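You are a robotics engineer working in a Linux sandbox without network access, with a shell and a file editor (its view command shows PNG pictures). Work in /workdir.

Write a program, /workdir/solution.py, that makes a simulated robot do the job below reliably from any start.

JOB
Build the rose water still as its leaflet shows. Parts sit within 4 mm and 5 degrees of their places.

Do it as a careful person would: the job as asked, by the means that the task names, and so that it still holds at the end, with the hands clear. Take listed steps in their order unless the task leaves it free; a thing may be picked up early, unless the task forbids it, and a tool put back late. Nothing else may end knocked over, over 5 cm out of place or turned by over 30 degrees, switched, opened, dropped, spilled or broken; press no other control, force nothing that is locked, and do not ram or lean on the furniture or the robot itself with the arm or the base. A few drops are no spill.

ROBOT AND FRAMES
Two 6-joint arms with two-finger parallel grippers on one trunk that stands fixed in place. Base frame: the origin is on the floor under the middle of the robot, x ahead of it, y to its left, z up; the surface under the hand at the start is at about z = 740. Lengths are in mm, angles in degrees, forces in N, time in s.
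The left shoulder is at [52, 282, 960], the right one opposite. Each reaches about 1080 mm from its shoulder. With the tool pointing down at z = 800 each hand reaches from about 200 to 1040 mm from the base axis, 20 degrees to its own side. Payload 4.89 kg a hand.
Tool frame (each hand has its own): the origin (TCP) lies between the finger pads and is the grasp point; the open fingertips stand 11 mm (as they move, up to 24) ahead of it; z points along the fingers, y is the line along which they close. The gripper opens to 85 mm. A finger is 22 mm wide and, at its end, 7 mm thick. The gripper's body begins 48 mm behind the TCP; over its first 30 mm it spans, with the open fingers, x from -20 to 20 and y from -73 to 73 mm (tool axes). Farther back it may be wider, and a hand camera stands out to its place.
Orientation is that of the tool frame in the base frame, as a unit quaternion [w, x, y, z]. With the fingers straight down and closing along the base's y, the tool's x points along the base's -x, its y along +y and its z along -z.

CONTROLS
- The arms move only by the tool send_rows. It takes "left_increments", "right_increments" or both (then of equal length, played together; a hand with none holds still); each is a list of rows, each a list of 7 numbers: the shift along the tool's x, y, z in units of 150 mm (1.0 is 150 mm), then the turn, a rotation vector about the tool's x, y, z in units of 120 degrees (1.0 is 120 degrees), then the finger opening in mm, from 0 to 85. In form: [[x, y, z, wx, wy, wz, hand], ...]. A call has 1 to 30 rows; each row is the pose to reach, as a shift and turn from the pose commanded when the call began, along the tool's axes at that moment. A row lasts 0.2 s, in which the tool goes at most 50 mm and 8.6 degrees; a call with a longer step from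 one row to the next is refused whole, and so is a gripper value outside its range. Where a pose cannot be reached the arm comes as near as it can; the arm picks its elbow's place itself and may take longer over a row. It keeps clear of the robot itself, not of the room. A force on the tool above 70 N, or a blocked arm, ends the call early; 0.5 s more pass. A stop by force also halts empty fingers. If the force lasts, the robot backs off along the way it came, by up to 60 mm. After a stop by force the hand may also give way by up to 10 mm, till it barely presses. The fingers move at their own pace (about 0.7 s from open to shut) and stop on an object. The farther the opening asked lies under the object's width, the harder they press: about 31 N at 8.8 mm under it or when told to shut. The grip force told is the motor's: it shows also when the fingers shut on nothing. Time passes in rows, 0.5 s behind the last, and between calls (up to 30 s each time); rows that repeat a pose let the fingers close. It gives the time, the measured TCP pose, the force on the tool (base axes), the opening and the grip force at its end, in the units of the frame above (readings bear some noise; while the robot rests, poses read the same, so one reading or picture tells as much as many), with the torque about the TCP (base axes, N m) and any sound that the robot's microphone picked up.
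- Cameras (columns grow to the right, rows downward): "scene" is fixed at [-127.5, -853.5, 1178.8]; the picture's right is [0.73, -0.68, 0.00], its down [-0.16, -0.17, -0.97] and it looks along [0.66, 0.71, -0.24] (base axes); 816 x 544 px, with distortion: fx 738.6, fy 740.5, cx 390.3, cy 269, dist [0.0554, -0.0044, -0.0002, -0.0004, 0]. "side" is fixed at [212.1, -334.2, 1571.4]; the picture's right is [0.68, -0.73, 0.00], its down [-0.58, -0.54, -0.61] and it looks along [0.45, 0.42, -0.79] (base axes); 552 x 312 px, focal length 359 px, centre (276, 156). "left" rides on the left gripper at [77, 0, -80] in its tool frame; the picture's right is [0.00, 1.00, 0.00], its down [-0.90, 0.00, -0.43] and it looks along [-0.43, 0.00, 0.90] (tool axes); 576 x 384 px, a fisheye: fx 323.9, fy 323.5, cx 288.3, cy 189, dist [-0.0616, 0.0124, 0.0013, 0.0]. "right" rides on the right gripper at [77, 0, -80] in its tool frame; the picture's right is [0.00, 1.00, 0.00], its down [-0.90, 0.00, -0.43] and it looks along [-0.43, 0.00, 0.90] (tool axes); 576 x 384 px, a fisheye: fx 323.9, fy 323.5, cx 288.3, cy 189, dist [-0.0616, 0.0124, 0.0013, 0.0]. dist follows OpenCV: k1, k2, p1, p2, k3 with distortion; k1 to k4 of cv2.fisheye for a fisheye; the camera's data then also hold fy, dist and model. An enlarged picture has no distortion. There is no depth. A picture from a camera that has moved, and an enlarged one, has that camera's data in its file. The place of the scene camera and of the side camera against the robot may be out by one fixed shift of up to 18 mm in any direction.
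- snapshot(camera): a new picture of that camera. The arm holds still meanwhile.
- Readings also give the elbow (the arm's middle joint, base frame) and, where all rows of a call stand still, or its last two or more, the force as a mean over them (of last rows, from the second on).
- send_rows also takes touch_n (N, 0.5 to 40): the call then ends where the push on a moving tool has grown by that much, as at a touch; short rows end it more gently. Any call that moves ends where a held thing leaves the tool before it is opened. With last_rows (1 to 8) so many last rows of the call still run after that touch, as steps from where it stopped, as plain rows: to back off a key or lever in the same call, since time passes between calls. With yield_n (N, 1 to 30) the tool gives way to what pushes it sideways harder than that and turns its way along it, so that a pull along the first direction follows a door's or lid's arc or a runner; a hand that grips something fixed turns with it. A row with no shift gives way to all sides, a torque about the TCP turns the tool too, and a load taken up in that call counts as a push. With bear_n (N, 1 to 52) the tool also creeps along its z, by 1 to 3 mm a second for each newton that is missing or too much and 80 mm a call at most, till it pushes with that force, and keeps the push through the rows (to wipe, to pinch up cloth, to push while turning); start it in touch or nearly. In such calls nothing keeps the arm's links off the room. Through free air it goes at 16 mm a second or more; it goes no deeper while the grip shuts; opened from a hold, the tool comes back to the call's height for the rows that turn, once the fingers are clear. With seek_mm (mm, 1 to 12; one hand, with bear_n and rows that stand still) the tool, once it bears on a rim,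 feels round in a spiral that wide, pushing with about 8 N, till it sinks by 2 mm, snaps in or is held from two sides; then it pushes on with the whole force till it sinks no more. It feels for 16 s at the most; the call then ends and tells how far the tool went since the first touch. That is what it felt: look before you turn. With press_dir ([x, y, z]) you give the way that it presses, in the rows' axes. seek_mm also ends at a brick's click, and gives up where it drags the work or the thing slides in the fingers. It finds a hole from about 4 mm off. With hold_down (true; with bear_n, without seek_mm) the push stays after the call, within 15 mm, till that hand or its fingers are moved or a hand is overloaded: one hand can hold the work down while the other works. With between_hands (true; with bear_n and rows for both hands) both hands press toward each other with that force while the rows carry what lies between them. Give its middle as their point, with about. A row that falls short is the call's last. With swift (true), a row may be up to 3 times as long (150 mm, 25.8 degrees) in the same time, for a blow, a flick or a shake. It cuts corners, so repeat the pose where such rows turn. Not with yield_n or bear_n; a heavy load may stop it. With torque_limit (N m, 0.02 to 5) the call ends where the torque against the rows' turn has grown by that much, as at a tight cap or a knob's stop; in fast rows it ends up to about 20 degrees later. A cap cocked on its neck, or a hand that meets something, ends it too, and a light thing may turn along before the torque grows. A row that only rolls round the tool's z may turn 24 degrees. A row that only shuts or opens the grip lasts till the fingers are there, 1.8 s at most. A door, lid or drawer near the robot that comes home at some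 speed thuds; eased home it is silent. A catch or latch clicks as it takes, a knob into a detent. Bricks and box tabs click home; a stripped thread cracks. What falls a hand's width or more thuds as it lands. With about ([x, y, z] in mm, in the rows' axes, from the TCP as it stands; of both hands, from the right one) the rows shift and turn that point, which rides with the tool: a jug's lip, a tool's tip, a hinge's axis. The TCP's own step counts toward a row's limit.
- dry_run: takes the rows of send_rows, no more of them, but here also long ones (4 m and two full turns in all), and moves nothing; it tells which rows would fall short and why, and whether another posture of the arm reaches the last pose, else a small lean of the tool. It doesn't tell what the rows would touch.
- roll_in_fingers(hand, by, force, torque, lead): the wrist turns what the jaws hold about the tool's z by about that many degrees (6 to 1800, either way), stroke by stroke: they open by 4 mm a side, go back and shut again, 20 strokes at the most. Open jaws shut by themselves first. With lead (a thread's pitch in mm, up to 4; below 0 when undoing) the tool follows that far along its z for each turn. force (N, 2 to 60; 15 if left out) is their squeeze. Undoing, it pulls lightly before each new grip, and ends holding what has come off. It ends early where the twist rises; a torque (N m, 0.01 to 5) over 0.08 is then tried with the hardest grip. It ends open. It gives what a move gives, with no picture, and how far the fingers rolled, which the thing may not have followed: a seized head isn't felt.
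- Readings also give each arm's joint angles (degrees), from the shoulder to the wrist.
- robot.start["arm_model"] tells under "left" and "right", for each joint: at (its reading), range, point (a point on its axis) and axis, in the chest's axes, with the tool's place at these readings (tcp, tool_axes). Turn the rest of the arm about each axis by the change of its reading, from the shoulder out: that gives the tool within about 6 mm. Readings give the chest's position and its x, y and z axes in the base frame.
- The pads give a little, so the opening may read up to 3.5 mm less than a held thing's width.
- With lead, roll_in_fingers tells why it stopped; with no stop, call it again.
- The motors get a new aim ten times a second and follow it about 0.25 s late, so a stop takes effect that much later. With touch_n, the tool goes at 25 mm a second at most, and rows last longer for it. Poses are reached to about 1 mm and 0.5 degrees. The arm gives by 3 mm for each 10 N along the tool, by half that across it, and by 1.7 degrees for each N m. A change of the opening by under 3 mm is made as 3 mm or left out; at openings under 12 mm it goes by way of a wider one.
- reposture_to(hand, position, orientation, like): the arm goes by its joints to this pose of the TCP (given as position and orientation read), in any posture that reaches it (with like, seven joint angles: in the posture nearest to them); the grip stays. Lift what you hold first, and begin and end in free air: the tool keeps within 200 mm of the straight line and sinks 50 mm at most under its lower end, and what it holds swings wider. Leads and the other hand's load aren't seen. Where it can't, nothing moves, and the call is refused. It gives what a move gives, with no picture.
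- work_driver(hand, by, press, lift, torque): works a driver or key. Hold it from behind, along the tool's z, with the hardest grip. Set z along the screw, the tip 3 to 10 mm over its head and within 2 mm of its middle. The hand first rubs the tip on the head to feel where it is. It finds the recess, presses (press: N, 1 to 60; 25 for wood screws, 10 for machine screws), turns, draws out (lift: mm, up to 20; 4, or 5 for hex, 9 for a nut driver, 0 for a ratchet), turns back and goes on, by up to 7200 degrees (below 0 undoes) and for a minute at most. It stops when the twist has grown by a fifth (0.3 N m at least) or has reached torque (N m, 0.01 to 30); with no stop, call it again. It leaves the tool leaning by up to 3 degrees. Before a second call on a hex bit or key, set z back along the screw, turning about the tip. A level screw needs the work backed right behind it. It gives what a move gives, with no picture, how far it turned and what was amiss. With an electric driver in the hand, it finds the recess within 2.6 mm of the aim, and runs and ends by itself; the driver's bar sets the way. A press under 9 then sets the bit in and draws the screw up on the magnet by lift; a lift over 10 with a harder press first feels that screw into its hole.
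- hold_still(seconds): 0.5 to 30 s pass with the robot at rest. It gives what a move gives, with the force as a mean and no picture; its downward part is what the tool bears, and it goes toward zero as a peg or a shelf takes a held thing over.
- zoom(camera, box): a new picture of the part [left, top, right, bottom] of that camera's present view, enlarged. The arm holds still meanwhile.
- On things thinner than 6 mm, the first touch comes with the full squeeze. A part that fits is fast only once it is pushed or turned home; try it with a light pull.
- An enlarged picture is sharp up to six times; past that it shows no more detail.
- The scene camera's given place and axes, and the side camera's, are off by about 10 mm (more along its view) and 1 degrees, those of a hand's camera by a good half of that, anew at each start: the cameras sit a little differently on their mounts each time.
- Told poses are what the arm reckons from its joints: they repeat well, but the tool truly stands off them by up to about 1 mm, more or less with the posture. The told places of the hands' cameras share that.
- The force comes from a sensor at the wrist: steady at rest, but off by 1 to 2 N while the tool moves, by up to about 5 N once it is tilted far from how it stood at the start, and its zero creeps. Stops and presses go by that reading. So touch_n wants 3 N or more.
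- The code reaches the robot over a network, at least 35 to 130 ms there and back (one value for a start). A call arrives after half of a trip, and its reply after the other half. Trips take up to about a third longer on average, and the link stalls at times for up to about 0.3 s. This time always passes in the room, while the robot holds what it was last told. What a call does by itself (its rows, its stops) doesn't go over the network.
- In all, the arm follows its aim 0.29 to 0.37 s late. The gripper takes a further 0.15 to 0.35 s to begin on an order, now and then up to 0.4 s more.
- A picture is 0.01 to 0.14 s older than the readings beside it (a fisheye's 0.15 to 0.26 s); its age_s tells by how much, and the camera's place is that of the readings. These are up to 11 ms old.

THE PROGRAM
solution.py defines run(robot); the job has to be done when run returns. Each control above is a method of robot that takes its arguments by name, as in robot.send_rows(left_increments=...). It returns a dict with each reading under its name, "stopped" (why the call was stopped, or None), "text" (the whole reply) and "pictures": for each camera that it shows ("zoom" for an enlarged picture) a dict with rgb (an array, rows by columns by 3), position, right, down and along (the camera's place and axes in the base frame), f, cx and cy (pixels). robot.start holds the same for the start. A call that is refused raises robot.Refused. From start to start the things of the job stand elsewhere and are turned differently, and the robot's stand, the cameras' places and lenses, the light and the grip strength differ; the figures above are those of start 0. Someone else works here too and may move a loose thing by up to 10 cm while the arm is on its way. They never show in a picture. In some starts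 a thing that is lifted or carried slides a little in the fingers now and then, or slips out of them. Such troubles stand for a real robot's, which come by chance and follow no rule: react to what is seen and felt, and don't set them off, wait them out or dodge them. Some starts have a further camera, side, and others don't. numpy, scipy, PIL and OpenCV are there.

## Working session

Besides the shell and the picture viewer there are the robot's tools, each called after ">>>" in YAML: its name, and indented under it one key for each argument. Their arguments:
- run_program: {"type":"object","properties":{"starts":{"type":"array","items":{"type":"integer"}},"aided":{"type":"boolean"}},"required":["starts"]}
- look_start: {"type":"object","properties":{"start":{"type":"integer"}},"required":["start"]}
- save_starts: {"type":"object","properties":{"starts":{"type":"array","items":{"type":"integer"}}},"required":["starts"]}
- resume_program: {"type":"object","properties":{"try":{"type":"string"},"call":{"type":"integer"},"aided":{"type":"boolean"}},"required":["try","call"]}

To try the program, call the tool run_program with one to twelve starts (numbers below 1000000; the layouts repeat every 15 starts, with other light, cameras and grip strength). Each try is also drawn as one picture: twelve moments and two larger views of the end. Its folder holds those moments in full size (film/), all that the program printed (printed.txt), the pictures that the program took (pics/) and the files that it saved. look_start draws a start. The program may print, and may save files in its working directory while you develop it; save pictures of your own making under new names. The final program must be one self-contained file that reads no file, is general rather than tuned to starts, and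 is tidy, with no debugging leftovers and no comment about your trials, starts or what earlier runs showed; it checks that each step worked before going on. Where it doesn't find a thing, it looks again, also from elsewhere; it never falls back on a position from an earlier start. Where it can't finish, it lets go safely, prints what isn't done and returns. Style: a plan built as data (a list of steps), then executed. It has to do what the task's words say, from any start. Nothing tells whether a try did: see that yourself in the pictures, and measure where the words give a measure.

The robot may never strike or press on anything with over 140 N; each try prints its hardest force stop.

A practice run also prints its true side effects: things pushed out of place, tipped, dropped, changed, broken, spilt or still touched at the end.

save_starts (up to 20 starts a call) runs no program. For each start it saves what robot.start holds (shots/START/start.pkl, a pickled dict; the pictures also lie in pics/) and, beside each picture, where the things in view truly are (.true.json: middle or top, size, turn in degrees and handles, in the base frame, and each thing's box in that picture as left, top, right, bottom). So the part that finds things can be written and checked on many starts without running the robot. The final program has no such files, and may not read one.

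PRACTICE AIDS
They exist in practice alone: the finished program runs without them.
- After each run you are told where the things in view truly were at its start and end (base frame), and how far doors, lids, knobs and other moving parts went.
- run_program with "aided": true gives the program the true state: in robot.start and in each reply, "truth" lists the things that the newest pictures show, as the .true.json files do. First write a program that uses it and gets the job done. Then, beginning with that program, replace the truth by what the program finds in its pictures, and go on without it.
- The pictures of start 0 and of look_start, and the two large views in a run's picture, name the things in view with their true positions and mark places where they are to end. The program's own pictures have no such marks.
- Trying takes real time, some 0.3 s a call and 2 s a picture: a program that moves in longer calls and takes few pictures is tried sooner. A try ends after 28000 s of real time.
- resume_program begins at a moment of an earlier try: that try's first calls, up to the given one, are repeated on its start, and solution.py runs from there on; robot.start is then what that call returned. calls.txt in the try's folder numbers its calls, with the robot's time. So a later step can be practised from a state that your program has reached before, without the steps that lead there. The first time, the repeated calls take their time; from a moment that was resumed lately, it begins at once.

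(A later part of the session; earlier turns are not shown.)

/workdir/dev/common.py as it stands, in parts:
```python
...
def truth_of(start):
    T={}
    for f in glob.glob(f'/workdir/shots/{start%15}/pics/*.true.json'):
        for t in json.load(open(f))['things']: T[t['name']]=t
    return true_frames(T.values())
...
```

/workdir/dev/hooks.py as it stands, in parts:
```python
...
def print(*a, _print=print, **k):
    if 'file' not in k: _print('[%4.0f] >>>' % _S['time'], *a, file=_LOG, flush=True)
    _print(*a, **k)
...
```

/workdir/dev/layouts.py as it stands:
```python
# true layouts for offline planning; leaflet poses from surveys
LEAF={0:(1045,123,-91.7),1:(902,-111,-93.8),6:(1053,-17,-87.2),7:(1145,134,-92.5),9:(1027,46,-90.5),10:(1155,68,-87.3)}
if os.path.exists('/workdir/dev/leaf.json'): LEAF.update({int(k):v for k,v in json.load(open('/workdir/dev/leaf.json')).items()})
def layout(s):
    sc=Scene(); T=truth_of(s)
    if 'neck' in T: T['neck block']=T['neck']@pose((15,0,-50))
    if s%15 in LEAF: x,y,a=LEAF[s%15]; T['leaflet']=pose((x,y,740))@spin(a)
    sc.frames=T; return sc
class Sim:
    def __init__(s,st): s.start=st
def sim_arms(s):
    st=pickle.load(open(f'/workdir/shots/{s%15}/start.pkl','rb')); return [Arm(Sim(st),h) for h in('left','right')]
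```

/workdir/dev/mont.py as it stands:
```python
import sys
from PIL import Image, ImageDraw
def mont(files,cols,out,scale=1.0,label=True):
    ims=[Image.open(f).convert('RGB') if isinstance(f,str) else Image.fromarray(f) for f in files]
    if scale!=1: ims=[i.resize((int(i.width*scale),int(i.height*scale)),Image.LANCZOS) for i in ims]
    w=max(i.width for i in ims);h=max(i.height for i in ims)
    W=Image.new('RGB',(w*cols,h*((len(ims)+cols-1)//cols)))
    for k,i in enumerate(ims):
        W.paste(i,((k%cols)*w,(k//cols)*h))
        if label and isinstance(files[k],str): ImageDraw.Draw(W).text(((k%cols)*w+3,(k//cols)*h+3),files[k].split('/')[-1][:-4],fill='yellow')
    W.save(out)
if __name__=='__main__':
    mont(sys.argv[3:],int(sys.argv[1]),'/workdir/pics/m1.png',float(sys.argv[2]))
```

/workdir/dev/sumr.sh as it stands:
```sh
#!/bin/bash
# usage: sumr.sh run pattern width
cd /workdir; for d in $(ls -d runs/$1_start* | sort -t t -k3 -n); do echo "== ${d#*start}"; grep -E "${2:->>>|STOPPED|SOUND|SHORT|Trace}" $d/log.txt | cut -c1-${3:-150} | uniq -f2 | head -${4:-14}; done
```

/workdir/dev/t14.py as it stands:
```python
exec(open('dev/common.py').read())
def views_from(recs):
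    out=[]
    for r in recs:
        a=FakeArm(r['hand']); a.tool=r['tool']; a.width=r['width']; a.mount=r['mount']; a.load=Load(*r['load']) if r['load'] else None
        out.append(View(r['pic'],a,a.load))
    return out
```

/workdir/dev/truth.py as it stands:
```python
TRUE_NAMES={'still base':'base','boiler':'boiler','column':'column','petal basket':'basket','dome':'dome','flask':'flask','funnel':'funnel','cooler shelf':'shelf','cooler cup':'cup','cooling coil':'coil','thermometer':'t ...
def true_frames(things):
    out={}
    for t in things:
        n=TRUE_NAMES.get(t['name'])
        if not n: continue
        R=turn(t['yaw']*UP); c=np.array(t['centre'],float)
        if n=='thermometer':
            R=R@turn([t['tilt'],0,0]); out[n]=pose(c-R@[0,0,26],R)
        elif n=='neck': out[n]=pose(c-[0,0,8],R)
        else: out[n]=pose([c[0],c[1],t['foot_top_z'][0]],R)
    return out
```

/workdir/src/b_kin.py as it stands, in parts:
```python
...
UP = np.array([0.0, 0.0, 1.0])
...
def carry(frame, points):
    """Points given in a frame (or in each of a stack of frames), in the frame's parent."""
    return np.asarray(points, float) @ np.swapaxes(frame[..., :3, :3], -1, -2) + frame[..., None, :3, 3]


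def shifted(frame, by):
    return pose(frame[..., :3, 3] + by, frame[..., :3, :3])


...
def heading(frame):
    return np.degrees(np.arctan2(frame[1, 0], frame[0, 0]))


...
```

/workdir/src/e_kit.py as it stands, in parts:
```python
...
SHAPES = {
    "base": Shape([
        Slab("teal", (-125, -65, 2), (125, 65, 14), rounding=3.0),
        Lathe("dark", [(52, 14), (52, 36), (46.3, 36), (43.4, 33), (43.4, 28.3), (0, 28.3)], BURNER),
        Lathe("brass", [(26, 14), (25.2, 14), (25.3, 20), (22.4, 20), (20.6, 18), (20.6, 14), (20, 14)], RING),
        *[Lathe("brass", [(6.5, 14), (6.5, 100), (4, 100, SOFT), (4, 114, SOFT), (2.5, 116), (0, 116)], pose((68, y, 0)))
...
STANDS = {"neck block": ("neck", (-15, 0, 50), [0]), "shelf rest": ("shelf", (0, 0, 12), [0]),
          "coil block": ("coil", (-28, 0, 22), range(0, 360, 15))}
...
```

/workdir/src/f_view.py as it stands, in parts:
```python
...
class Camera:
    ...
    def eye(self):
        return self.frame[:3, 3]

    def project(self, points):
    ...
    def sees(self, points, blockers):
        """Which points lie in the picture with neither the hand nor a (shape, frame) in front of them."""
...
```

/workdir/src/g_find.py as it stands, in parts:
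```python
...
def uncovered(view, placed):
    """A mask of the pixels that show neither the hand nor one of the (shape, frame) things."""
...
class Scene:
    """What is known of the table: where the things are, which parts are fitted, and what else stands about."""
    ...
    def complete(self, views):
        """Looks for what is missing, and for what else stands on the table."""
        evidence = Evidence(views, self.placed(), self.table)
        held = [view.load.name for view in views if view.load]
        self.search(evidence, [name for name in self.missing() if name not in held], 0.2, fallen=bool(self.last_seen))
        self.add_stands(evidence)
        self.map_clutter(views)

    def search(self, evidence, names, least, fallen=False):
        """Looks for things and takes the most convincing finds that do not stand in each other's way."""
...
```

```bash
cd /workdir && cat dev/t11.py; cat > dev/t17.py <<'E'
exec(open('dev/common.py').read()); exec(open('dev/layouts.py').read())
for s in range(15):
    sc=layout(s); f=sc.frames
    print(s,'base',f['base'][:2,3].round(),'%.0f'%heading(f['base']),'neck',f['neck'][:2,3].round(),'%.0f'%heading(f['neck']),'shelf',f['shelf'][:2,3].round(),'therm',f['thermometer'][:2,3].round(),'%.0f'%heading(f['thermometer']), 'x',min(v[0,3] for k,v in f.items() if k!='leaflet').round(),max(v[0,3] for k,v in f.items() if k!='leaflet').round(),'y',min(v[1,3] for k,v in f.items() if k!='leaflet').round(),max(v[1,3] for k,v in f.items() if k!='leaflet').round(), f.get('leaflet',np.eye(4))[:2,3], sim_arms(s)[0].linkage.root.round())
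E
python3 dev/t17.py
```

```text
exec(open('dev/common.py').read()); exec(open('dev/layouts.py').read())
for s in map(int,sys.argv[1:]):
    sc=layout(s); arms=sim_arms(s); out=[]; t0=time.time()
    for a in arms: a.aim=downward(450,650*a.linkage.side,1100)
    for st in PLAN:
        n=st.part; goal=sc.goal(st)
        if n in sc.frames:
          for k in range(3):
            m=plan_move(sc,arms,n,goal); tg=goal if m.target is None else m.target
            if not np.isfinite(m.cost): out.append(n[:4]+' NONE'); break
            a=m.arm; sp=Space(sc,n); pick=sc.frames[n]@m.turn@m.grip.tool; o=options(sp,[a],n,tg,[m.grip],releasing)[0]; put=tg@o.turn@m.grip.tool
            a.opening=reaching(m.grip); r1=Space(sc).route(a,backed(pick,HOVERS[-1]))
            a.opening=m.grip.width; a.aim=shifted(pick,sp.lift(n,sc.frames[n])*UP); r2=sp.route(a,shifted(put,sp.lift(n,tg)*UP),Load(n,inverse(m.grip.tool))); a.aim=backed(put,HOVERS[-1])
            out.append('%s %s%.1f %d/%d%s%s%s'%(n[:4],a.hand[0].upper(),m.cost,angle_between(pick[:3,2],-UP),angle_between(put[:3,2],-UP),' r1!'*(r1 is None),' r2!'*(r2 is None),' RELAY'*(m.target is not None)))
            sc.frames[n]=tg
            if m.target is None: break
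        sc.frames[n]=goal
    print(s,'%.0fs'%(time.time()-t0),' | '.join(out),flush=True)
0 base [747. 101.] -78 neck [862. 370.] -105 shelf [ 629. -132.] therm [824. -90.] -5 x 542.0 903.0 y -248.0 404.0 [1045.  123.] [ 60. 420. 960.]
1 base [619. -12.] -88 neck [687. 259.] -87 shelf [ 679. -386.] therm [ 555. -401.] -167 x 388.0 909.0 y -401.0 401.0 [ 902. -111.] [ 60. 420. 960.]
2 base [616. -99.] 138 neck [883. 285.] -100 shelf [ 662. -319.] therm [ 793. -345.] -5 x 525.0 908.0 y -345.0 407.0 [0. 0.] [ 60. 420. 960.]
3 base [875. 139.] -88 neck [991. 449.] -90 shelf [ 805. -199.] therm [730. 145.] -130 x 613.0 991.0 y -199.0 537.0 [0. 0.] [ 60. 420. 960.]
4 base [763.  44.] 175 neck [931. 355.] -85 shelf [ 772. -301.] therm [ 923. -216.] -15 x 544.0 932.0 y -301.0 429.0 [0. 0.] [ 60. 420. 960.]
5 base [836.   6.] -84 neck [846. 305.] -95 shelf [ 853. -373.] therm [ 765. -314.] -63 x 566.0 1030.0 y -437.0 375.0 [0. 0.] [ 60. 420. 960.]
6 base [ 586. -172.] 175 neck [859. 299.] -102 shelf [ 687. -377.] therm [ 893. -178.] 3 x 518.0 895.0 y -377.0 299.0 [1053.  -17.] [ 60. 420. 960.]
7 base [906. 135.] 85 neck [928. 462.] -57 shelf [ 774. -104.] therm [637.  73.] -45 x 637.0 1107.0 y -162.0 462.0 [1145.  134.] [ 60. 420. 960.]
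8 base [721.  66.] 165 neck [890. 302.] -97 shelf [ 613. -240.] therm [ 715. -297.] 61 x 502.0 935.0 y -297.0 489.0 [0. 0.] [ 60. 420. 960.]
9 base [704. 199.] -179 neck [865. 420.] -90 shelf [ 794. -242.] therm [ 592. -176.] -125 x 592.0 1017.0 y -242.0 547.0 [1027.   46.] [ 60. 420. 960.]
10 base [770. -31.] -177 neck [935. 321.] -82 shelf [ 661. -288.] therm [ 921. -279.] -15 x 605.0 1037.0 y -407.0 393.0 [1155.   68.] [ 60. 420. 960.]
11 base [849.  92.] -89 neck [907. 355.] -95 shelf [ 791. -258.] therm [ 970. -239.] -106 x 638.0 970.0 y -258.0 448.0 [0. 0.] [ 60. 420. 960.]
12 base [849.  89.] -83 neck [932. 401.] -92 shelf [ 654. -225.] therm [ 786. -292.] 118 x 544.0 962.0 y -292.0 519.0 [0. 0.] [ 60. 420. 960.]
13 base [755.  93.] -90 neck [791. 394.] -61 shelf [ 590. -251.] therm [581. -53.] -136 x 531.0 867.0 y -327.0 490.0 [0. 0.] [ 60. 420. 960.]
14 base [878.  -5.] 68 neck [979. 305.] -86 shelf [ 792. -341.] therm [ 633. -155.] 26 x 614.0 1009.0 y -341.0 321.0 [0. 0.] [ 60. 420. 960.]
```

```bash
cd /workdir && grep -h "SHORT" runs/01[23]_start*/log.txt | cut -c1-520 | head -8; dev/sumr.sh 013 '>>>|LOOK|STOPPED|SOUND' 140 12
```

```text
[ 728]    SHORT right rows 18 [-2.8  1.3  1.7] [ 0.4 -0.4 -0. ] at [ 817.8 -177.5  861.4] joints [1.8, 45.7, 0.0, 70.5, 118.4, 69.5, 97.3] model [  1.8  45.3  71.  118.9  69.2  97.5] call 311 | time: 727.0 left_position: [448.9, 650.0, 1099.6] left_orientation: [0.002, -0.001, 1.0, -0.001] left_contact_force: [0.4, -0.5, 0.4] left_mean force: [0.36, -0.57, 0.25] left_moment: [0.07, 0.02, 0.01] left_width: 22.9 left_grasp_force: 0.1 left_joint angles: [-48.0, -8.0, 0.0, 103.8, 95.8, 89.8, -
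[ 263]    SHORT right rows 18 [3.2 2.  0.9] [-0.2 -0.  -0.2] at [610.9 -46.1 878.3] joints [22.5, 30.8, 0.0, 90.6, 121.4, 89.8, 7.3] model [ 22.3  31.   90.1 121.2  90.    7.3] call 114 | time: 262.1 left_position: [450.5, 650.6, 1099.7] left_orientation: [0.001, 0.0, 1.0, 0.001] left_contact_force: [0.5, -0.1, 0.0] left_mean force: [0.56, 0.0, -0.05] left_moment: [0.0, 0.09, 0.02] left_width: 67.9 left_grasp_force: 0.0 left_joint angles: [-47.8, -7.7, 0.0, 103.5, 95.9, 90.0, -47.8] 
[ 381]    SHORT left rows 22 [-0.5 -0.8  3.6] [ 0.2 -0.2  0.1] at [852.  132.6 967.1] joints [-1.3, 47.1, 0.0, 59.0, 105.3, 45.2, 88.4] model [ -1.4  47.   58.7 104.3  45.   88. ] call 173 | time: 379.6 left_position: [852.0, 132.5, 967.1] left_orientation: [-0.268, -0.653, 0.654, -0.272] left_contact_force: [0.2, 0.1, -2.1] left_mean force: [0.03, -0.19, -2.18] left_moment: [-0.04, 0.0, -0.1] left_width: 22.7 left_grasp_force: 40.5 left_joint angles: [-1.3, 47.1, 0.0, 59.0, 105.3, 45.2
[ 435]    SHORT left rows 25 [-1.5  0.7  3.6] [0.5 0.3 0.1] at [936.5 252.8 904. ] joints [1.8, 53.9, 0.0, 50.5, 119.1, 88.7, -3.4] model [  2.   53.3  51.3 119.6  89.2  -3.1] call 195 | time: 433.4 left_position: [936.5, 252.8, 904.0] left_orientation: [0.128, 0.046, 0.991, -0.01] left_contact_force: [0.3, 0.6, -1.6] left_mean force: [0.55, 0.5, -1.66] left_moment: [-0.07, 0.02, -0.06] left_width: 54.0 left_grasp_force: 38.5 left_joint angles: [1.8, 53.9, 0.0, 50.5, 119.1, 88.7, -3
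[ 530]    SHORT right rows 24 [-0.6  0.1 -4.3] [ 0.5  0.1 -0.2] at [ 450.6 -649.9 1104.3] joints [-47.4, -7.8, 0.0, 103.0, 95.4, 90.4, -47.6] model [-47.7  -7.8 103.5  95.7  90.  -47.7] call 235 | time: 528.6 left_position: [450.0, 650.1, 1099.9] left_orientation: [0.001, 0.002, 1.0, -0.001] left_contact_force: [0.1, 0.2, 0.4] left_mean force: [0.17, 0.24, 0.39] left_moment: [0.02, 0.01, -0.03] left_width: 41.0 left_grasp_force: 0.0 left_joint angles: [-47.8, -7.8, 0.0, 103.5, 95.7, 89.8, -48
[ 791]    SHORT left rows 3 [ 0.2 -0.2  0.8] [0.2 0.  0.2] at [ 896.    71.  1006.7] joints [21.9, 52.1, 0.0, 48.9, 128.6, 120.2, 44.2] model [ 22.   52.2  48.7 128.3 120.4  44.5] call 366 | time: 790.8 left_position: [896.0, 71.0, 1006.7] left_orientation: [0.331, -0.242, 0.908, 0.087] left_contact_force: [0.5, 0.1, -0.6] left_moment: [0.05, 0.03, -0.04] left_width: 21.6 left_grasp_force: 0.2 left_joint angles: [21.9, 52.1, 0.0, 48.9, 128.6, 120.2, 44.2] left_elbow: [369.0, 288.2, 1221
[ 284]    SHORT left rows 20 [-2.3  1.8  2. ] [ 0.2 -0.1  0.2] at [ 452.3  651.8 1098. ] joints [-47.8, -7.3, 0.0, 103.4, 96.0, 89.8, -48.0] model [-47.7  -7.8 103.5  95.7  90.  -47.7] call 112 | time: 282.2 left_position: [452.2, 651.9, 1097.9] left_orientation: [0.001, 0.002, 1.0, -0.002] left_contact_force: [0.8, -0.9, -0.3] left_mean force: [0.64, -0.24, -0.29] left_moment: [0.12, 0.09, 0.01] left_width: 67.9 left_grasp_force: 0.0 left_joint angles: [-47.8, -7.3, 0.0, 103.4, 96.0, 89.8, 
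[ 142]    SHORT left rows 22 [258.5 290.6 -35.6] [ -0.3   0.5 -27.2] at [604.7 453.  895.3] joints [-17.5, 15.6, 0.0, 110.6, 125.9, 90.5, -5.3] model [ 13.8  46.9  65.3 112.2  90.   -1.2] call 54 | time: 142.4 left_position: [604.7, 453.0, 895.3] left_orientation: [-0.004, -0.106, 0.994, 0.003] left_contact_force: [0.6, -0.1, -0.1] left_moment: [0.01, 0.1, 0.0] left_width: 47.1 left_grasp_force: 0.1 left_joint angles: [-17.5, 15.6, 0.0, 110.6, 125.9, 90.5, -5.3] left_elbow: [171.0, 448.0, 1369
== 15
[ 728] >>> Setback: the right hand was stopped on its way.
[ 838] >>> The still is built.
== 16
== 18
[ 194] >>> Setback: the flask did not enter its seat.
[ 430] >>> Setback: no free way for the right hand.
[ 430] >>> Setback: the shelf cannot be put in its place as it is held.
[ 452] >>> Not fitted: shelf, cup, coil, neck, thermometer.
== 19
[ 345] LOOK AROUND basket call 138
[ 506] >>> Setback: the basket is nowhere to be seen.
[ 506] LOOK AROUND basket call 199
[ 665] >>> Setback: the basket is nowhere to be seen.
[ 665] LOOK AROUND basket call 259
[ 814] >>> Setback: the basket is nowhere to be seen.
[ 814] LOOK AROUND basket call 316
[ 968] >>> Setback: the basket is nowhere to be seen.
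[ 968] LOOK AROUND basket call 377
[1122] >>> Setback: the basket is nowhere to be seen.
[1122] LOOK AROUND basket call 435
[1289] >>> Setback: the basket is nowhere to be seen.
== 20
[ 263] >>> Setback: the right hand was stopped on its way.
[ 755] >>> The still is built.
== 21
== 22
[ 381] >>> Setback: the left hand was stopped on its way.
[ 530] >>> Setback: the right hand was stopped on its way.
[ 791]    STOPPED send_rows stopped in row 4 (left hand): the held thing left the tool; the commanded pose is now the measured one call 366
[ 803] >>> The still is built.
== 24
== 25
[ 284] >>> Setback: the left hand was stopped on its way.
[ 847] >>> The still is built.
== 27
[ 839] >>> The still is built.
== 28
[ 142]    STOPPED send_rows stopped in row 6 (left hand): the held thing left the tool; the commanded pose is now the measured one call 54
[ 142] >>> Setback: the boiler slipped out of the fingers.
[ 142] LOOK AROUND boiler call 54
[ 315]    STOPPED send_rows stopped in row 6 (left hand): the held thing left the tool; the commanded pose is now the measured one call 126
[ 315] >>> Setback: the column slipped out of the fingers.
[ 315] LOOK AROUND column call 126
[ 836] >>> Setback: the right hand was stopped on its way.
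[ 949] >>> The still is built.
== 32
[ 236]    STOPPED send_rows stopped in row 7 (left hand): the held thing left the tool; the commanded pose is now the measured one call 118
[ 236] >>> Setback: the column slipped out of the fingers.
[ 236] LOOK AROUND column call 118
[ 527]    STOPPED send_rows stopped in row 7 (left hand): the held thing left the tool; the commanded pose is now the measured one call 248
[ 914] >>> The still is built.
```

```bash
cd /workdir && sed -n 1,36p runs/013_start18/log.txt | cut -c1-150; grep -h "lower:" runs/01[23]_start*/log.txt | awk '{print $(NF>0?0:0)}' | sed 's/.*lower: //' | awk '$1>2.5' | cut -c1-60 | tr '\n' ';'
```

```text
[  78]    found base 0.49/0.21 at [873.8 140.3 740. ] err [-1.2  1.3  1. ]
[  78]    found dome 0.60/0.26 at [792.5 467.1 737.7] err [-0.5  1.1 -2.3]
[  78]    found shelf 0.56/0.05 at [ 804.9 -199.1  749.7] err [-0.1 -0.1 -2.3]
[  78]    found boiler 0.56/0.10 at [724.8 301.8 737.7] err [-0.2  0.8 -1.8]
[  78]    found cup 0.52/0.02 at [612.9  58.8 737.7] err [-0.1  0.8 -2.3]
[  78]    found neck 0.50/0.12 at [992.  451.2 787.7] err [ 1.   2.2 -2.3]
[  78]    found funnel 0.47/0.27 at [705.7  78.9 737.7] err [-0.3  0.9 -2.3]
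[  78]    found column 0.44/0.25 at [841.4 364.5 737.7] err [-0.6  1.5 -2.3]
[  78]    found coil 0.43/0.12 at [917.  -78.1 759.7] err [ 0.9 -0.1 -2.3]
[  78]    found thermometer 0.41/0.15 at [729.8 146.9 739.2] err [ 0.   1.8 -2.3]
[  78]    found leaflet 0.38/0.26 at [1139.4   97.5  737.7] err [ 2.5  0.7 -1.9]
[  78]    found flask 0.35/0.17 at [656.6 -30.8 737.7] err [-0.4 -0.8 -1.8]
[  78]    found basket 0.32/0.13 at [883.4 538.9 737.7] err [ 0.4  1.9 -2.3]
[  78] surveyed: table 738.7 missing [] clutter 10681
[  78] PICK boiler left cost 0.0 tilt 0 call 42 real 587
[ 120]    fit001 sight_part  boiler sup 0.62*/0.62 n314 d[-0.1 -0.2  0. ] a0.0 err [-0.1  0.6 -0.8]
[ 129]    fit002 sight_part  boiler sup 0.46*/0.46 n299 d[-0.   0.2  0. ] a0.0 err [-0.2  0.8 -0.8]
[ 133]    held width 56.9 force [ 0.  -0.8 -3.3]
[ 139]    fit003 sight_load  boiler sup 0.74*/0.74/0.74 n282 d[-0.7  0.2  0.6] a0.1 err [ 0.   0.8 -0.3]
[ 139]    fit004 sight_seats base   sup 0.61*/0.61 n552 d[ 0.  -0.4  0. ] a0.1 err [-0.2  0.8 -0.3]
[ 147]    lower: 0.8 above, force [0.3 0.2 0.4] call 59
[ 154]    fit005 confirm     boiler sup 0.85*/0.86 n315 d[0.4 0.2 1.1] a0.1 err [-0.   1.  -0.7]
[ 154] PICK flask left cost 0.7 tilt 15 call 63 real 658
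[ 162]    fit006 sight_part  flask  sup 0.58*/0.57 n269 d[0.6 0.5 0. ] a0.0 err [ 1.1  0.6 -0.8]
[ 170]    fit007 sight_part  flask  sup 0.57*/0.57 n272 d[ 0.2 -0.1  0. ] a0.0 err [ 1.3  0.6 -0.8]
[ 175]    held width 20.9 force [-0.8 -1.1 -0.7]
[ 183]    fit008 sight_load  flask  sup 0.59*/0.59/0.58 n231 d[-0.5  0.3 -1.1] a0.3 err [ 0.2  0.9 -0.6]
[ 183]    fit009 sight_seats base   sup 0.60*/0.60 n363 d[-0.1  0.5  0. ] a0.1 err [-0.3  1.3 -0.3]
[ 192]    lower: 3.4 above, force [-0.3 -0.5  0.8] call 80
[ 194] >>> Setback: the flask did not enter its seat.
[ 199]    fit010 sight_load  flask  sup 0.56*/0.59/0.58 n240 d[-0.6  0.2 -2.2] a0.3 err [-0.1  1.3 -0. ]
[ 199]    fit011 sight_seats base   sup 0.61*/0.61 n336 d[0.8 0.6 0. ] a0.3 err [ 0.5  1.9 -0.3]
[ 208]    lower: 1.1 above, force [-1.2 -0.3  0.1] call 87
[ 215]    fit012 confirm     flask  sup 0.59*/0.59 n231 d[ 0.4 -0.1  0.7] a0.0 err [ 0.1  0.8 -1.1]
[ 215] PICK column left cost 0.0 tilt 0 call 91 real 734
[ 222]    fit013 sight_part  column sup 0.53*/0.53 n227 d[ 0.1 -0.3  0. ] a0.0 err [-0.4  0.8 -1.3]
14.2 above, force [-1.   0.4  0.6] call 255;14.4 above, force [-0.6 -0.2  1.7] call 265;5.0 above, force [-0.2 -0.6  1. ] call 199;14.2 above, force [ 0.4 -0.5  0.4] call 250;14.4 above, force [0.5 0.6 1.6] call 240;3.0 above, force [-0.5  1.5  0.9] call 320;14.8 above, force [ 0.6 -0.6  1.5] call 271;14.9 above, force [0.4 0.2 0.3] call 243;4.3 above, force [ 0.2  0.6 -0.4] call 60;15.0 above, force [0.6 0.1 1.2] call 269;15.1 above, force [1.2 0.8 0.1] call 243;3.4 above, force [-0.3 -0.5  0.8] call 80;15.1 above, force [0.1 0.4 1.2] call 239;2.8 above, force [-0.8 -0.4 -1.1] call 59;15.5 above, force [1.  0.6 0.2] call 252;14.8 above, force [0.8 0.4 0.6] call 243;15.1 above, force [-0.6 -0.1  0. ] call 248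;16.5 above, force [0.2 0.4 1.2] call 285;3.1 above, force [-1.1 -0.2  3.2] call 372;14.3 above, force [ 0.1  1.7 -2.1] call 314;
```

```bash
cd /workdir && mkdir -p data && cat > dev/mkdata.py <<'E'
import pickle,glob,sys,os,numpy as np
for pat in sys.argv[1:]:
  for p in sorted(glob.glob(f'runs/{pat}_start*/log.pkl')):
    L=pickle.load(open(p,'rb')); s=int(p.split('start')[1].split('/')[0])
    mounts={}
    for l in L:
        if 'n' in l: mounts[l['views'][0]['hand']]=l['views'][0]['mount']
    for k,c in enumerate([l for l in L if l['who']=='complete'][:1]):
        if len(mounts)<2: print(s,'only',list(mounts)); continue
        for v in c['views']: v['mount']=mounts[v['hand']]
        pickle.dump(dict(views=c['views'],scene=c['scene'],start=s),open(f'data/survey{s}.pkl','wb'))
E
python3 dev/mkdata.py 012 013; ls data; cat > dev/t18.py <<'E'
exec(open('dev/t14.py').read())
ims=[]
for s in map(int,sys.argv[2:]):
    d=pickle.load(open(f'data/survey{s}.pkl','rb')); views=views_from(d['views']); T=truth_of(s); n=sys.argv[1]; f=shifted(T[n],(d['scene']['table']-740)*UP)
    near=sorted([v for v in views if v.sees(f[None,:3,3],[])[0]],key=lambda v:np.linalg.norm(v.eye-f[:3,3]))[:4]
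    for v in near:
        u=v.project(carry(f,[SHAPES[n].middle]))[0]
        M=np.array([[3,0,96-3*u[0]],[0,3,96-3*u[1]]]); im=cv2.warpAffine(v.rgb,M,(192,192),flags=cv2.INTER_CUBIC); ims.append(im)
    ims+= [np.zeros((192,192,3),np.uint8)]*(4-len(near))
rows=[np.hstack(ims[i:i+8]) for i in range(0,len(ims)-7,8)]
cv2.imwrite('pics/m1.png',np.vstack(rows)[...,::-1])
E
python3 - <<'E'
import pickle
L=pickle.load(open('/workdir/runs/013_start19/log.pkl','rb'))
print([(l['who'],l.get('name'),l['views'][0]['hand']) for l in L if 'n' in l][:30:3])
E
```

```text
survey0.pkl
survey11.pkl
survey15.pkl
survey18.pkl
survey19.pkl
survey2.pkl
survey20.pkl
survey22.pkl
survey25.pkl
survey27.pkl
survey28.pkl
survey32.pkl
survey4.pkl
survey5.pkl
survey6.pkl
survey8.pkl
survey9.pkl
[('sight_part', 'boiler', 'left'), ('sight_seats', 'base', 'left'), ('sight_part', 'flask', 'right'), ('confirm', 'flask', 'right'), ('sight_load', 'column', 'left'), ('sight_seats', 'base', 'left'), ('sight_part', 'funnel', 'right'), ('confirm', 'funnel', 'right')]
```

```bash
cd /workdir && python3 dev/t18.py basket 19 18 0 2 4 5 6 8 9 11
```

```text
(no output)
```

View /workdir/pics/m1.png

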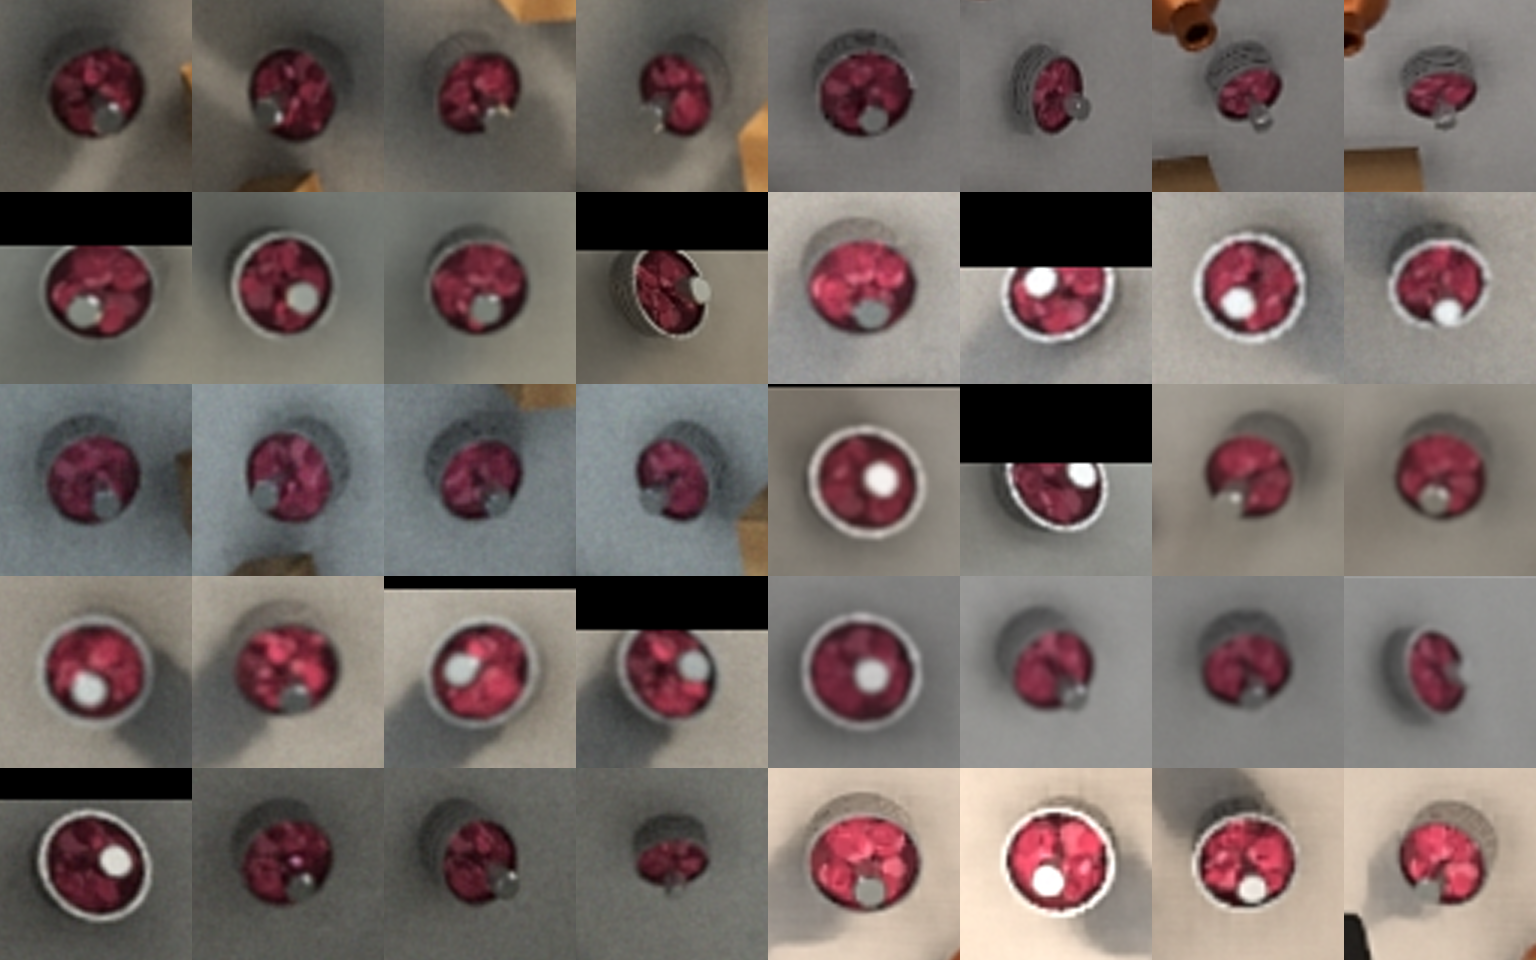

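```bash
cd /workdir && cat > dev/t19.py <<'E'
exec(open('dev/t14.py').read())
ims=[]
for s in map(int,sys.argv[1:]):
    d=pickle.load(open(f'data/survey{s}.pkl','rb')); views=views_from(d['views']); sc=Scene(); sc.__dict__.update(d['scene'])
    T=truth_of(s)
    for n in T:
        if n not in sc.frames and n not in STANDS: sc.frames[n]=T[n]
    sc.complete(views)
    X,Y=np.meshgrid(np.arange(1300,250,-3.),np.arange(800,-700,-3.),indexing='ij'); P=np.dstack([X,Y,0*X+sc.table+15]); acc=[]
    for v in views:
        at=v.project(P); m=cv2.remap(uncovered(v,[]).astype(np.float32),at.astype(np.float32),None,cv2.INTER_NEAREST); im=cv2.remap(v.rgb,at.astype(np.float32),None,cv2.INTER_LINEAR).astype(np.float32); im[m<=0]=np.nan; acc.append(im)
    im=np.nan_to_num(np.nanmedian(acc,axis=0)).astype(np.uint8)
    for x,y,z in sc.clutter: im[int((1300-x)/3),int((800-y)/3)]=(0,255-int((z-750)*3),255)
    ims.append(im)
cv2.imwrite('pics/m1.png',np.vstack([np.hstack(ims[i:i+3]) for i in range(0,len(ims),3)])[...,::-1])
E
python3 dev/t19.py 18 19 0 2 5 6 2>&1 | grep -v -i warn | head
```

```text
  im=np.nan_to_num(np.nanmedian(acc,axis=0)).astype(np.uint8)
```

View /workdir/pics/m1.png

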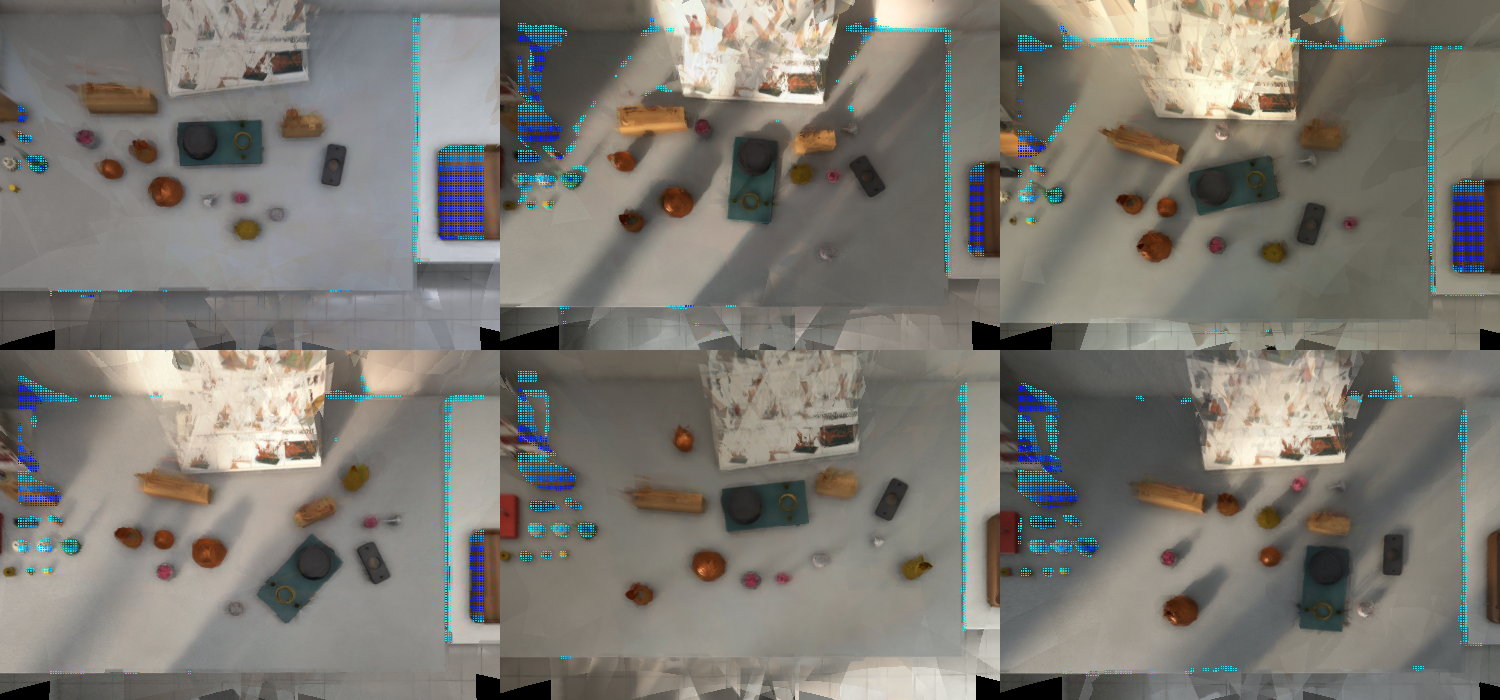

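```bash
cd /workdir && cat > dev/stats.py <<'E'
import re,glob,sys,numpy as np,collections
D=collections.defaultdict(list)
for pat in sys.argv[1:]:
  for p in glob.glob(f'runs/{pat}_start*/log.txt'):
    for l in open(p):
        m=re.search(r'fit\d+ (\w+)\s+(\w+)\s+sup (\S+) n(\d+) d\[(.*?)\] a(\S+)(?: err \[(.*?)\])?',l)
        if m:
            sup=[float(x.strip('*')) for x in m[3].split('/') if '*' in x][0]
            D[m[1],m[2]].append([sup,int(m[4]),*map(float,m[5].split()),float(m[6])])
for k in sorted(D):
    a=np.array(D[k]); s=np.sort(a[:,0])
    print('%-12s%-7s n%3d sup %s med %.2f cnt>=%3d | dxy max %.1f dz %.1f..%.1f..%.1f ang max %.1f'%(*k,len(a),' '.join('%.2f'%x for x in s[:4]),np.median(s),a[:,1].min(),np.hypot(a[:,2],a[:,3]).max(),a[:,4].min(),np.median(a[:,4]),a[:,4].max(),a[:,5].max()))
E
python3 dev/stats.py 012 013; python3 - <<'E'
import pickle
s=pickle.load(open('/workdir/shots/0/start.pkl','rb')); print(s['arm_model']['left']['range'])
E
```

```text
confirm     basket  n 16 sup 0.72 0.76 0.77 0.80 med 0.84 cnt>=102 | dxy max 1.3 dz 0.2..0.5..1.9 ang max 0.2
confirm     boiler  n 17 sup 0.72 0.77 0.78 0.79 med 0.81 cnt>=274 | dxy max 1.0 dz 0.5..1.1..1.9 ang max 0.2
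confirm     coil    n 14 sup 0.73 0.74 0.74 0.77 med 0.80 cnt>= 92 | dxy max 1.7 dz 0.5..1.6..3.4 ang max 2.1
confirm     column  n 17 sup 0.58 0.59 0.61 0.63 med 0.66 cnt>=214 | dxy max 1.5 dz 0.4..1.6..2.5 ang max 1.5
confirm     cup     n 15 sup 0.76 0.77 0.78 0.79 med 0.82 cnt>=164 | dxy max 0.9 dz -0.2..0.3..1.1 ang max 0.2
confirm     dome    n 16 sup 0.57 0.57 0.61 0.65 med 0.70 cnt>=149 | dxy max 1.3 dz 0.0..0.5..2.0 ang max 0.5
confirm     flask   n 17 sup 0.52 0.54 0.55 0.55 med 0.61 cnt>=218 | dxy max 0.9 dz 0.4..0.6..2.6 ang max 0.3
confirm     funnel  n 17 sup 0.72 0.74 0.74 0.74 med 0.75 cnt>=115 | dxy max 1.1 dz 0.2..0.5..1.3 ang max 0.2
confirm     neck    n 14 sup 0.42 0.48 0.51 0.51 med 0.55 cnt>=157 | dxy max 1.6 dz -0.2..0.9..3.2 ang max 3.2
confirm     shelf   n 15 sup 0.57 0.62 0.67 0.67 med 0.70 cnt>=138 | dxy max 0.8 dz -0.3..-0.1..0.4 ang max 0.2
confirm     thermo  n 14 sup 0.63 0.66 0.66 0.68 med 0.72 cnt>=106 | dxy max 1.1 dz 1.7..2.2..2.6 ang max 1.0
sight_load  basket  n 16 sup 0.62 0.62 0.68 0.69 med 0.76 cnt>=124 | dxy max 0.9 dz -0.8..0.4..1.4 ang max 0.6
sight_load  boiler  n 17 sup 0.61 0.65 0.67 0.67 med 0.73 cnt>=265 | dxy max 1.4 dz -3.7..0.7..1.4 ang max 0.4
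sight_load  coil    n 14 sup 0.65 0.66 0.67 0.70 med 0.73 cnt>= 87 | dxy max 1.8 dz -0.1..0.3..1.4 ang max 1.5
sight_load  column  n 19 sup 0.55 0.56 0.57 0.57 med 0.61 cnt>=204 | dxy max 1.4 dz -4.8..0.3..1.8 ang max 0.7
sight_load  cup     n 15 sup 0.73 0.78 0.78 0.79 med 0.81 cnt>=111 | dxy max 1.6 dz -0.8..0.1..1.2 ang max 0.6
sight_load  dome    n 16 sup 0.65 0.66 0.70 0.70 med 0.72 cnt>=110 | dxy max 1.3 dz -0.1..0.5..1.8 ang max 0.7
sight_load  flask   n 18 sup 0.56 0.56 0.56 0.56 med 0.59 cnt>=139 | dxy max 0.9 dz -2.2..0.3..1.3 ang max 0.6
sight_load  funnel  n 17 sup 0.60 0.64 0.64 0.65 med 0.70 cnt>= 67 | dxy max 1.8 dz -0.2..0.4..3.3 ang max 0.6
sight_load  neck    n 14 sup 0.55 0.58 0.59 0.60 med 0.65 cnt>=150 | dxy max 1.9 dz -0.1..0.9..2.7 ang max 1.5
sight_load  shelf   n 19 sup 0.57 0.60 0.64 0.64 med 0.68 cnt>=138 | dxy max 0.9 dz -4.6..-0.2..0.5 ang max 2.0
sight_load  thermo  n 15 sup 0.47 0.49 0.49 0.51 med 0.56 cnt>=123 | dxy max 1.8 dz -0.5..0.3..1.0 ang max 1.1
sight_part  basket  n 33 sup 0.09 0.54 0.56 0.57 med 0.68 cnt>=145 | dxy max 1.9 dz 0.0..0.0..0.0 ang max 0.2
sight_part  boiler  n 38 sup 0.03 0.41 0.42 0.42 med 0.55 cnt>=281 | dxy max 1.3 dz 0.0..0.0..0.0 ang max 0.0
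sight_part  coil    n 30 sup 0.58 0.62 0.64 0.66 med 0.73 cnt>=100 | dxy max 1.3 dz 0.0..0.0..0.0 ang max 0.0
sight_part  column  n 38 sup 0.34 0.37 0.41 0.41 med 0.48 cnt>=210 | dxy max 1.2 dz 0.0..0.0..0.0 ang max 0.0
sight_part  cup     n 30 sup 0.39 0.41 0.43 0.43 med 0.64 cnt>=114 | dxy max 1.8 dz 0.0..0.0..0.0 ang max 0.0
sight_part  dome    n 34 sup 0.07 0.48 0.51 0.52 med 0.67 cnt>=127 | dxy max 1.6 dz 0.0..0.0..0.0 ang max 0.0
sight_part  flask   n 34 sup 0.48 0.49 0.52 0.52 med 0.56 cnt>=225 | dxy max 2.6 dz -0.0..0.0..-0.0 ang max 0.0
sight_part  funnel  n 38 sup 0.02 0.09 0.46 0.56 med 0.70 cnt>= 81 | dxy max 8.1 dz 0.0..0.0..0.0 ang max 1.2
sight_part  neck    n 28 sup 0.41 0.45 0.47 0.47 med 0.62 cnt>=181 | dxy max 1.7 dz 0.0..0.0..0.0 ang max 0.2
sight_part  shelf   n 32 sup 0.66 0.69 0.70 0.70 med 0.74 cnt>=148 | dxy max 1.2 dz -0.0..0.0..-0.0 ang max 0.1
sight_part  thermo  n 28 sup 0.49 0.49 0.50 0.50 med 0.59 cnt>=136 | dxy max 2.2 dz 0.0..0.0..0.0 ang max 4.4
sight_seats base    n179 sup 0.36 0.39 0.39 0.40 med 0.54 cnt>=149 | dxy max 3.2 dz 0.0..0.0..0.0 ang max 2.6
[[-170.0, 170.0], [-95.0, 112.0], [0.0, 0.0], [2.0, 164.0], [-66.0, 273.0], [-170.0, 170.0], [-175.0, 175.0]]
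```

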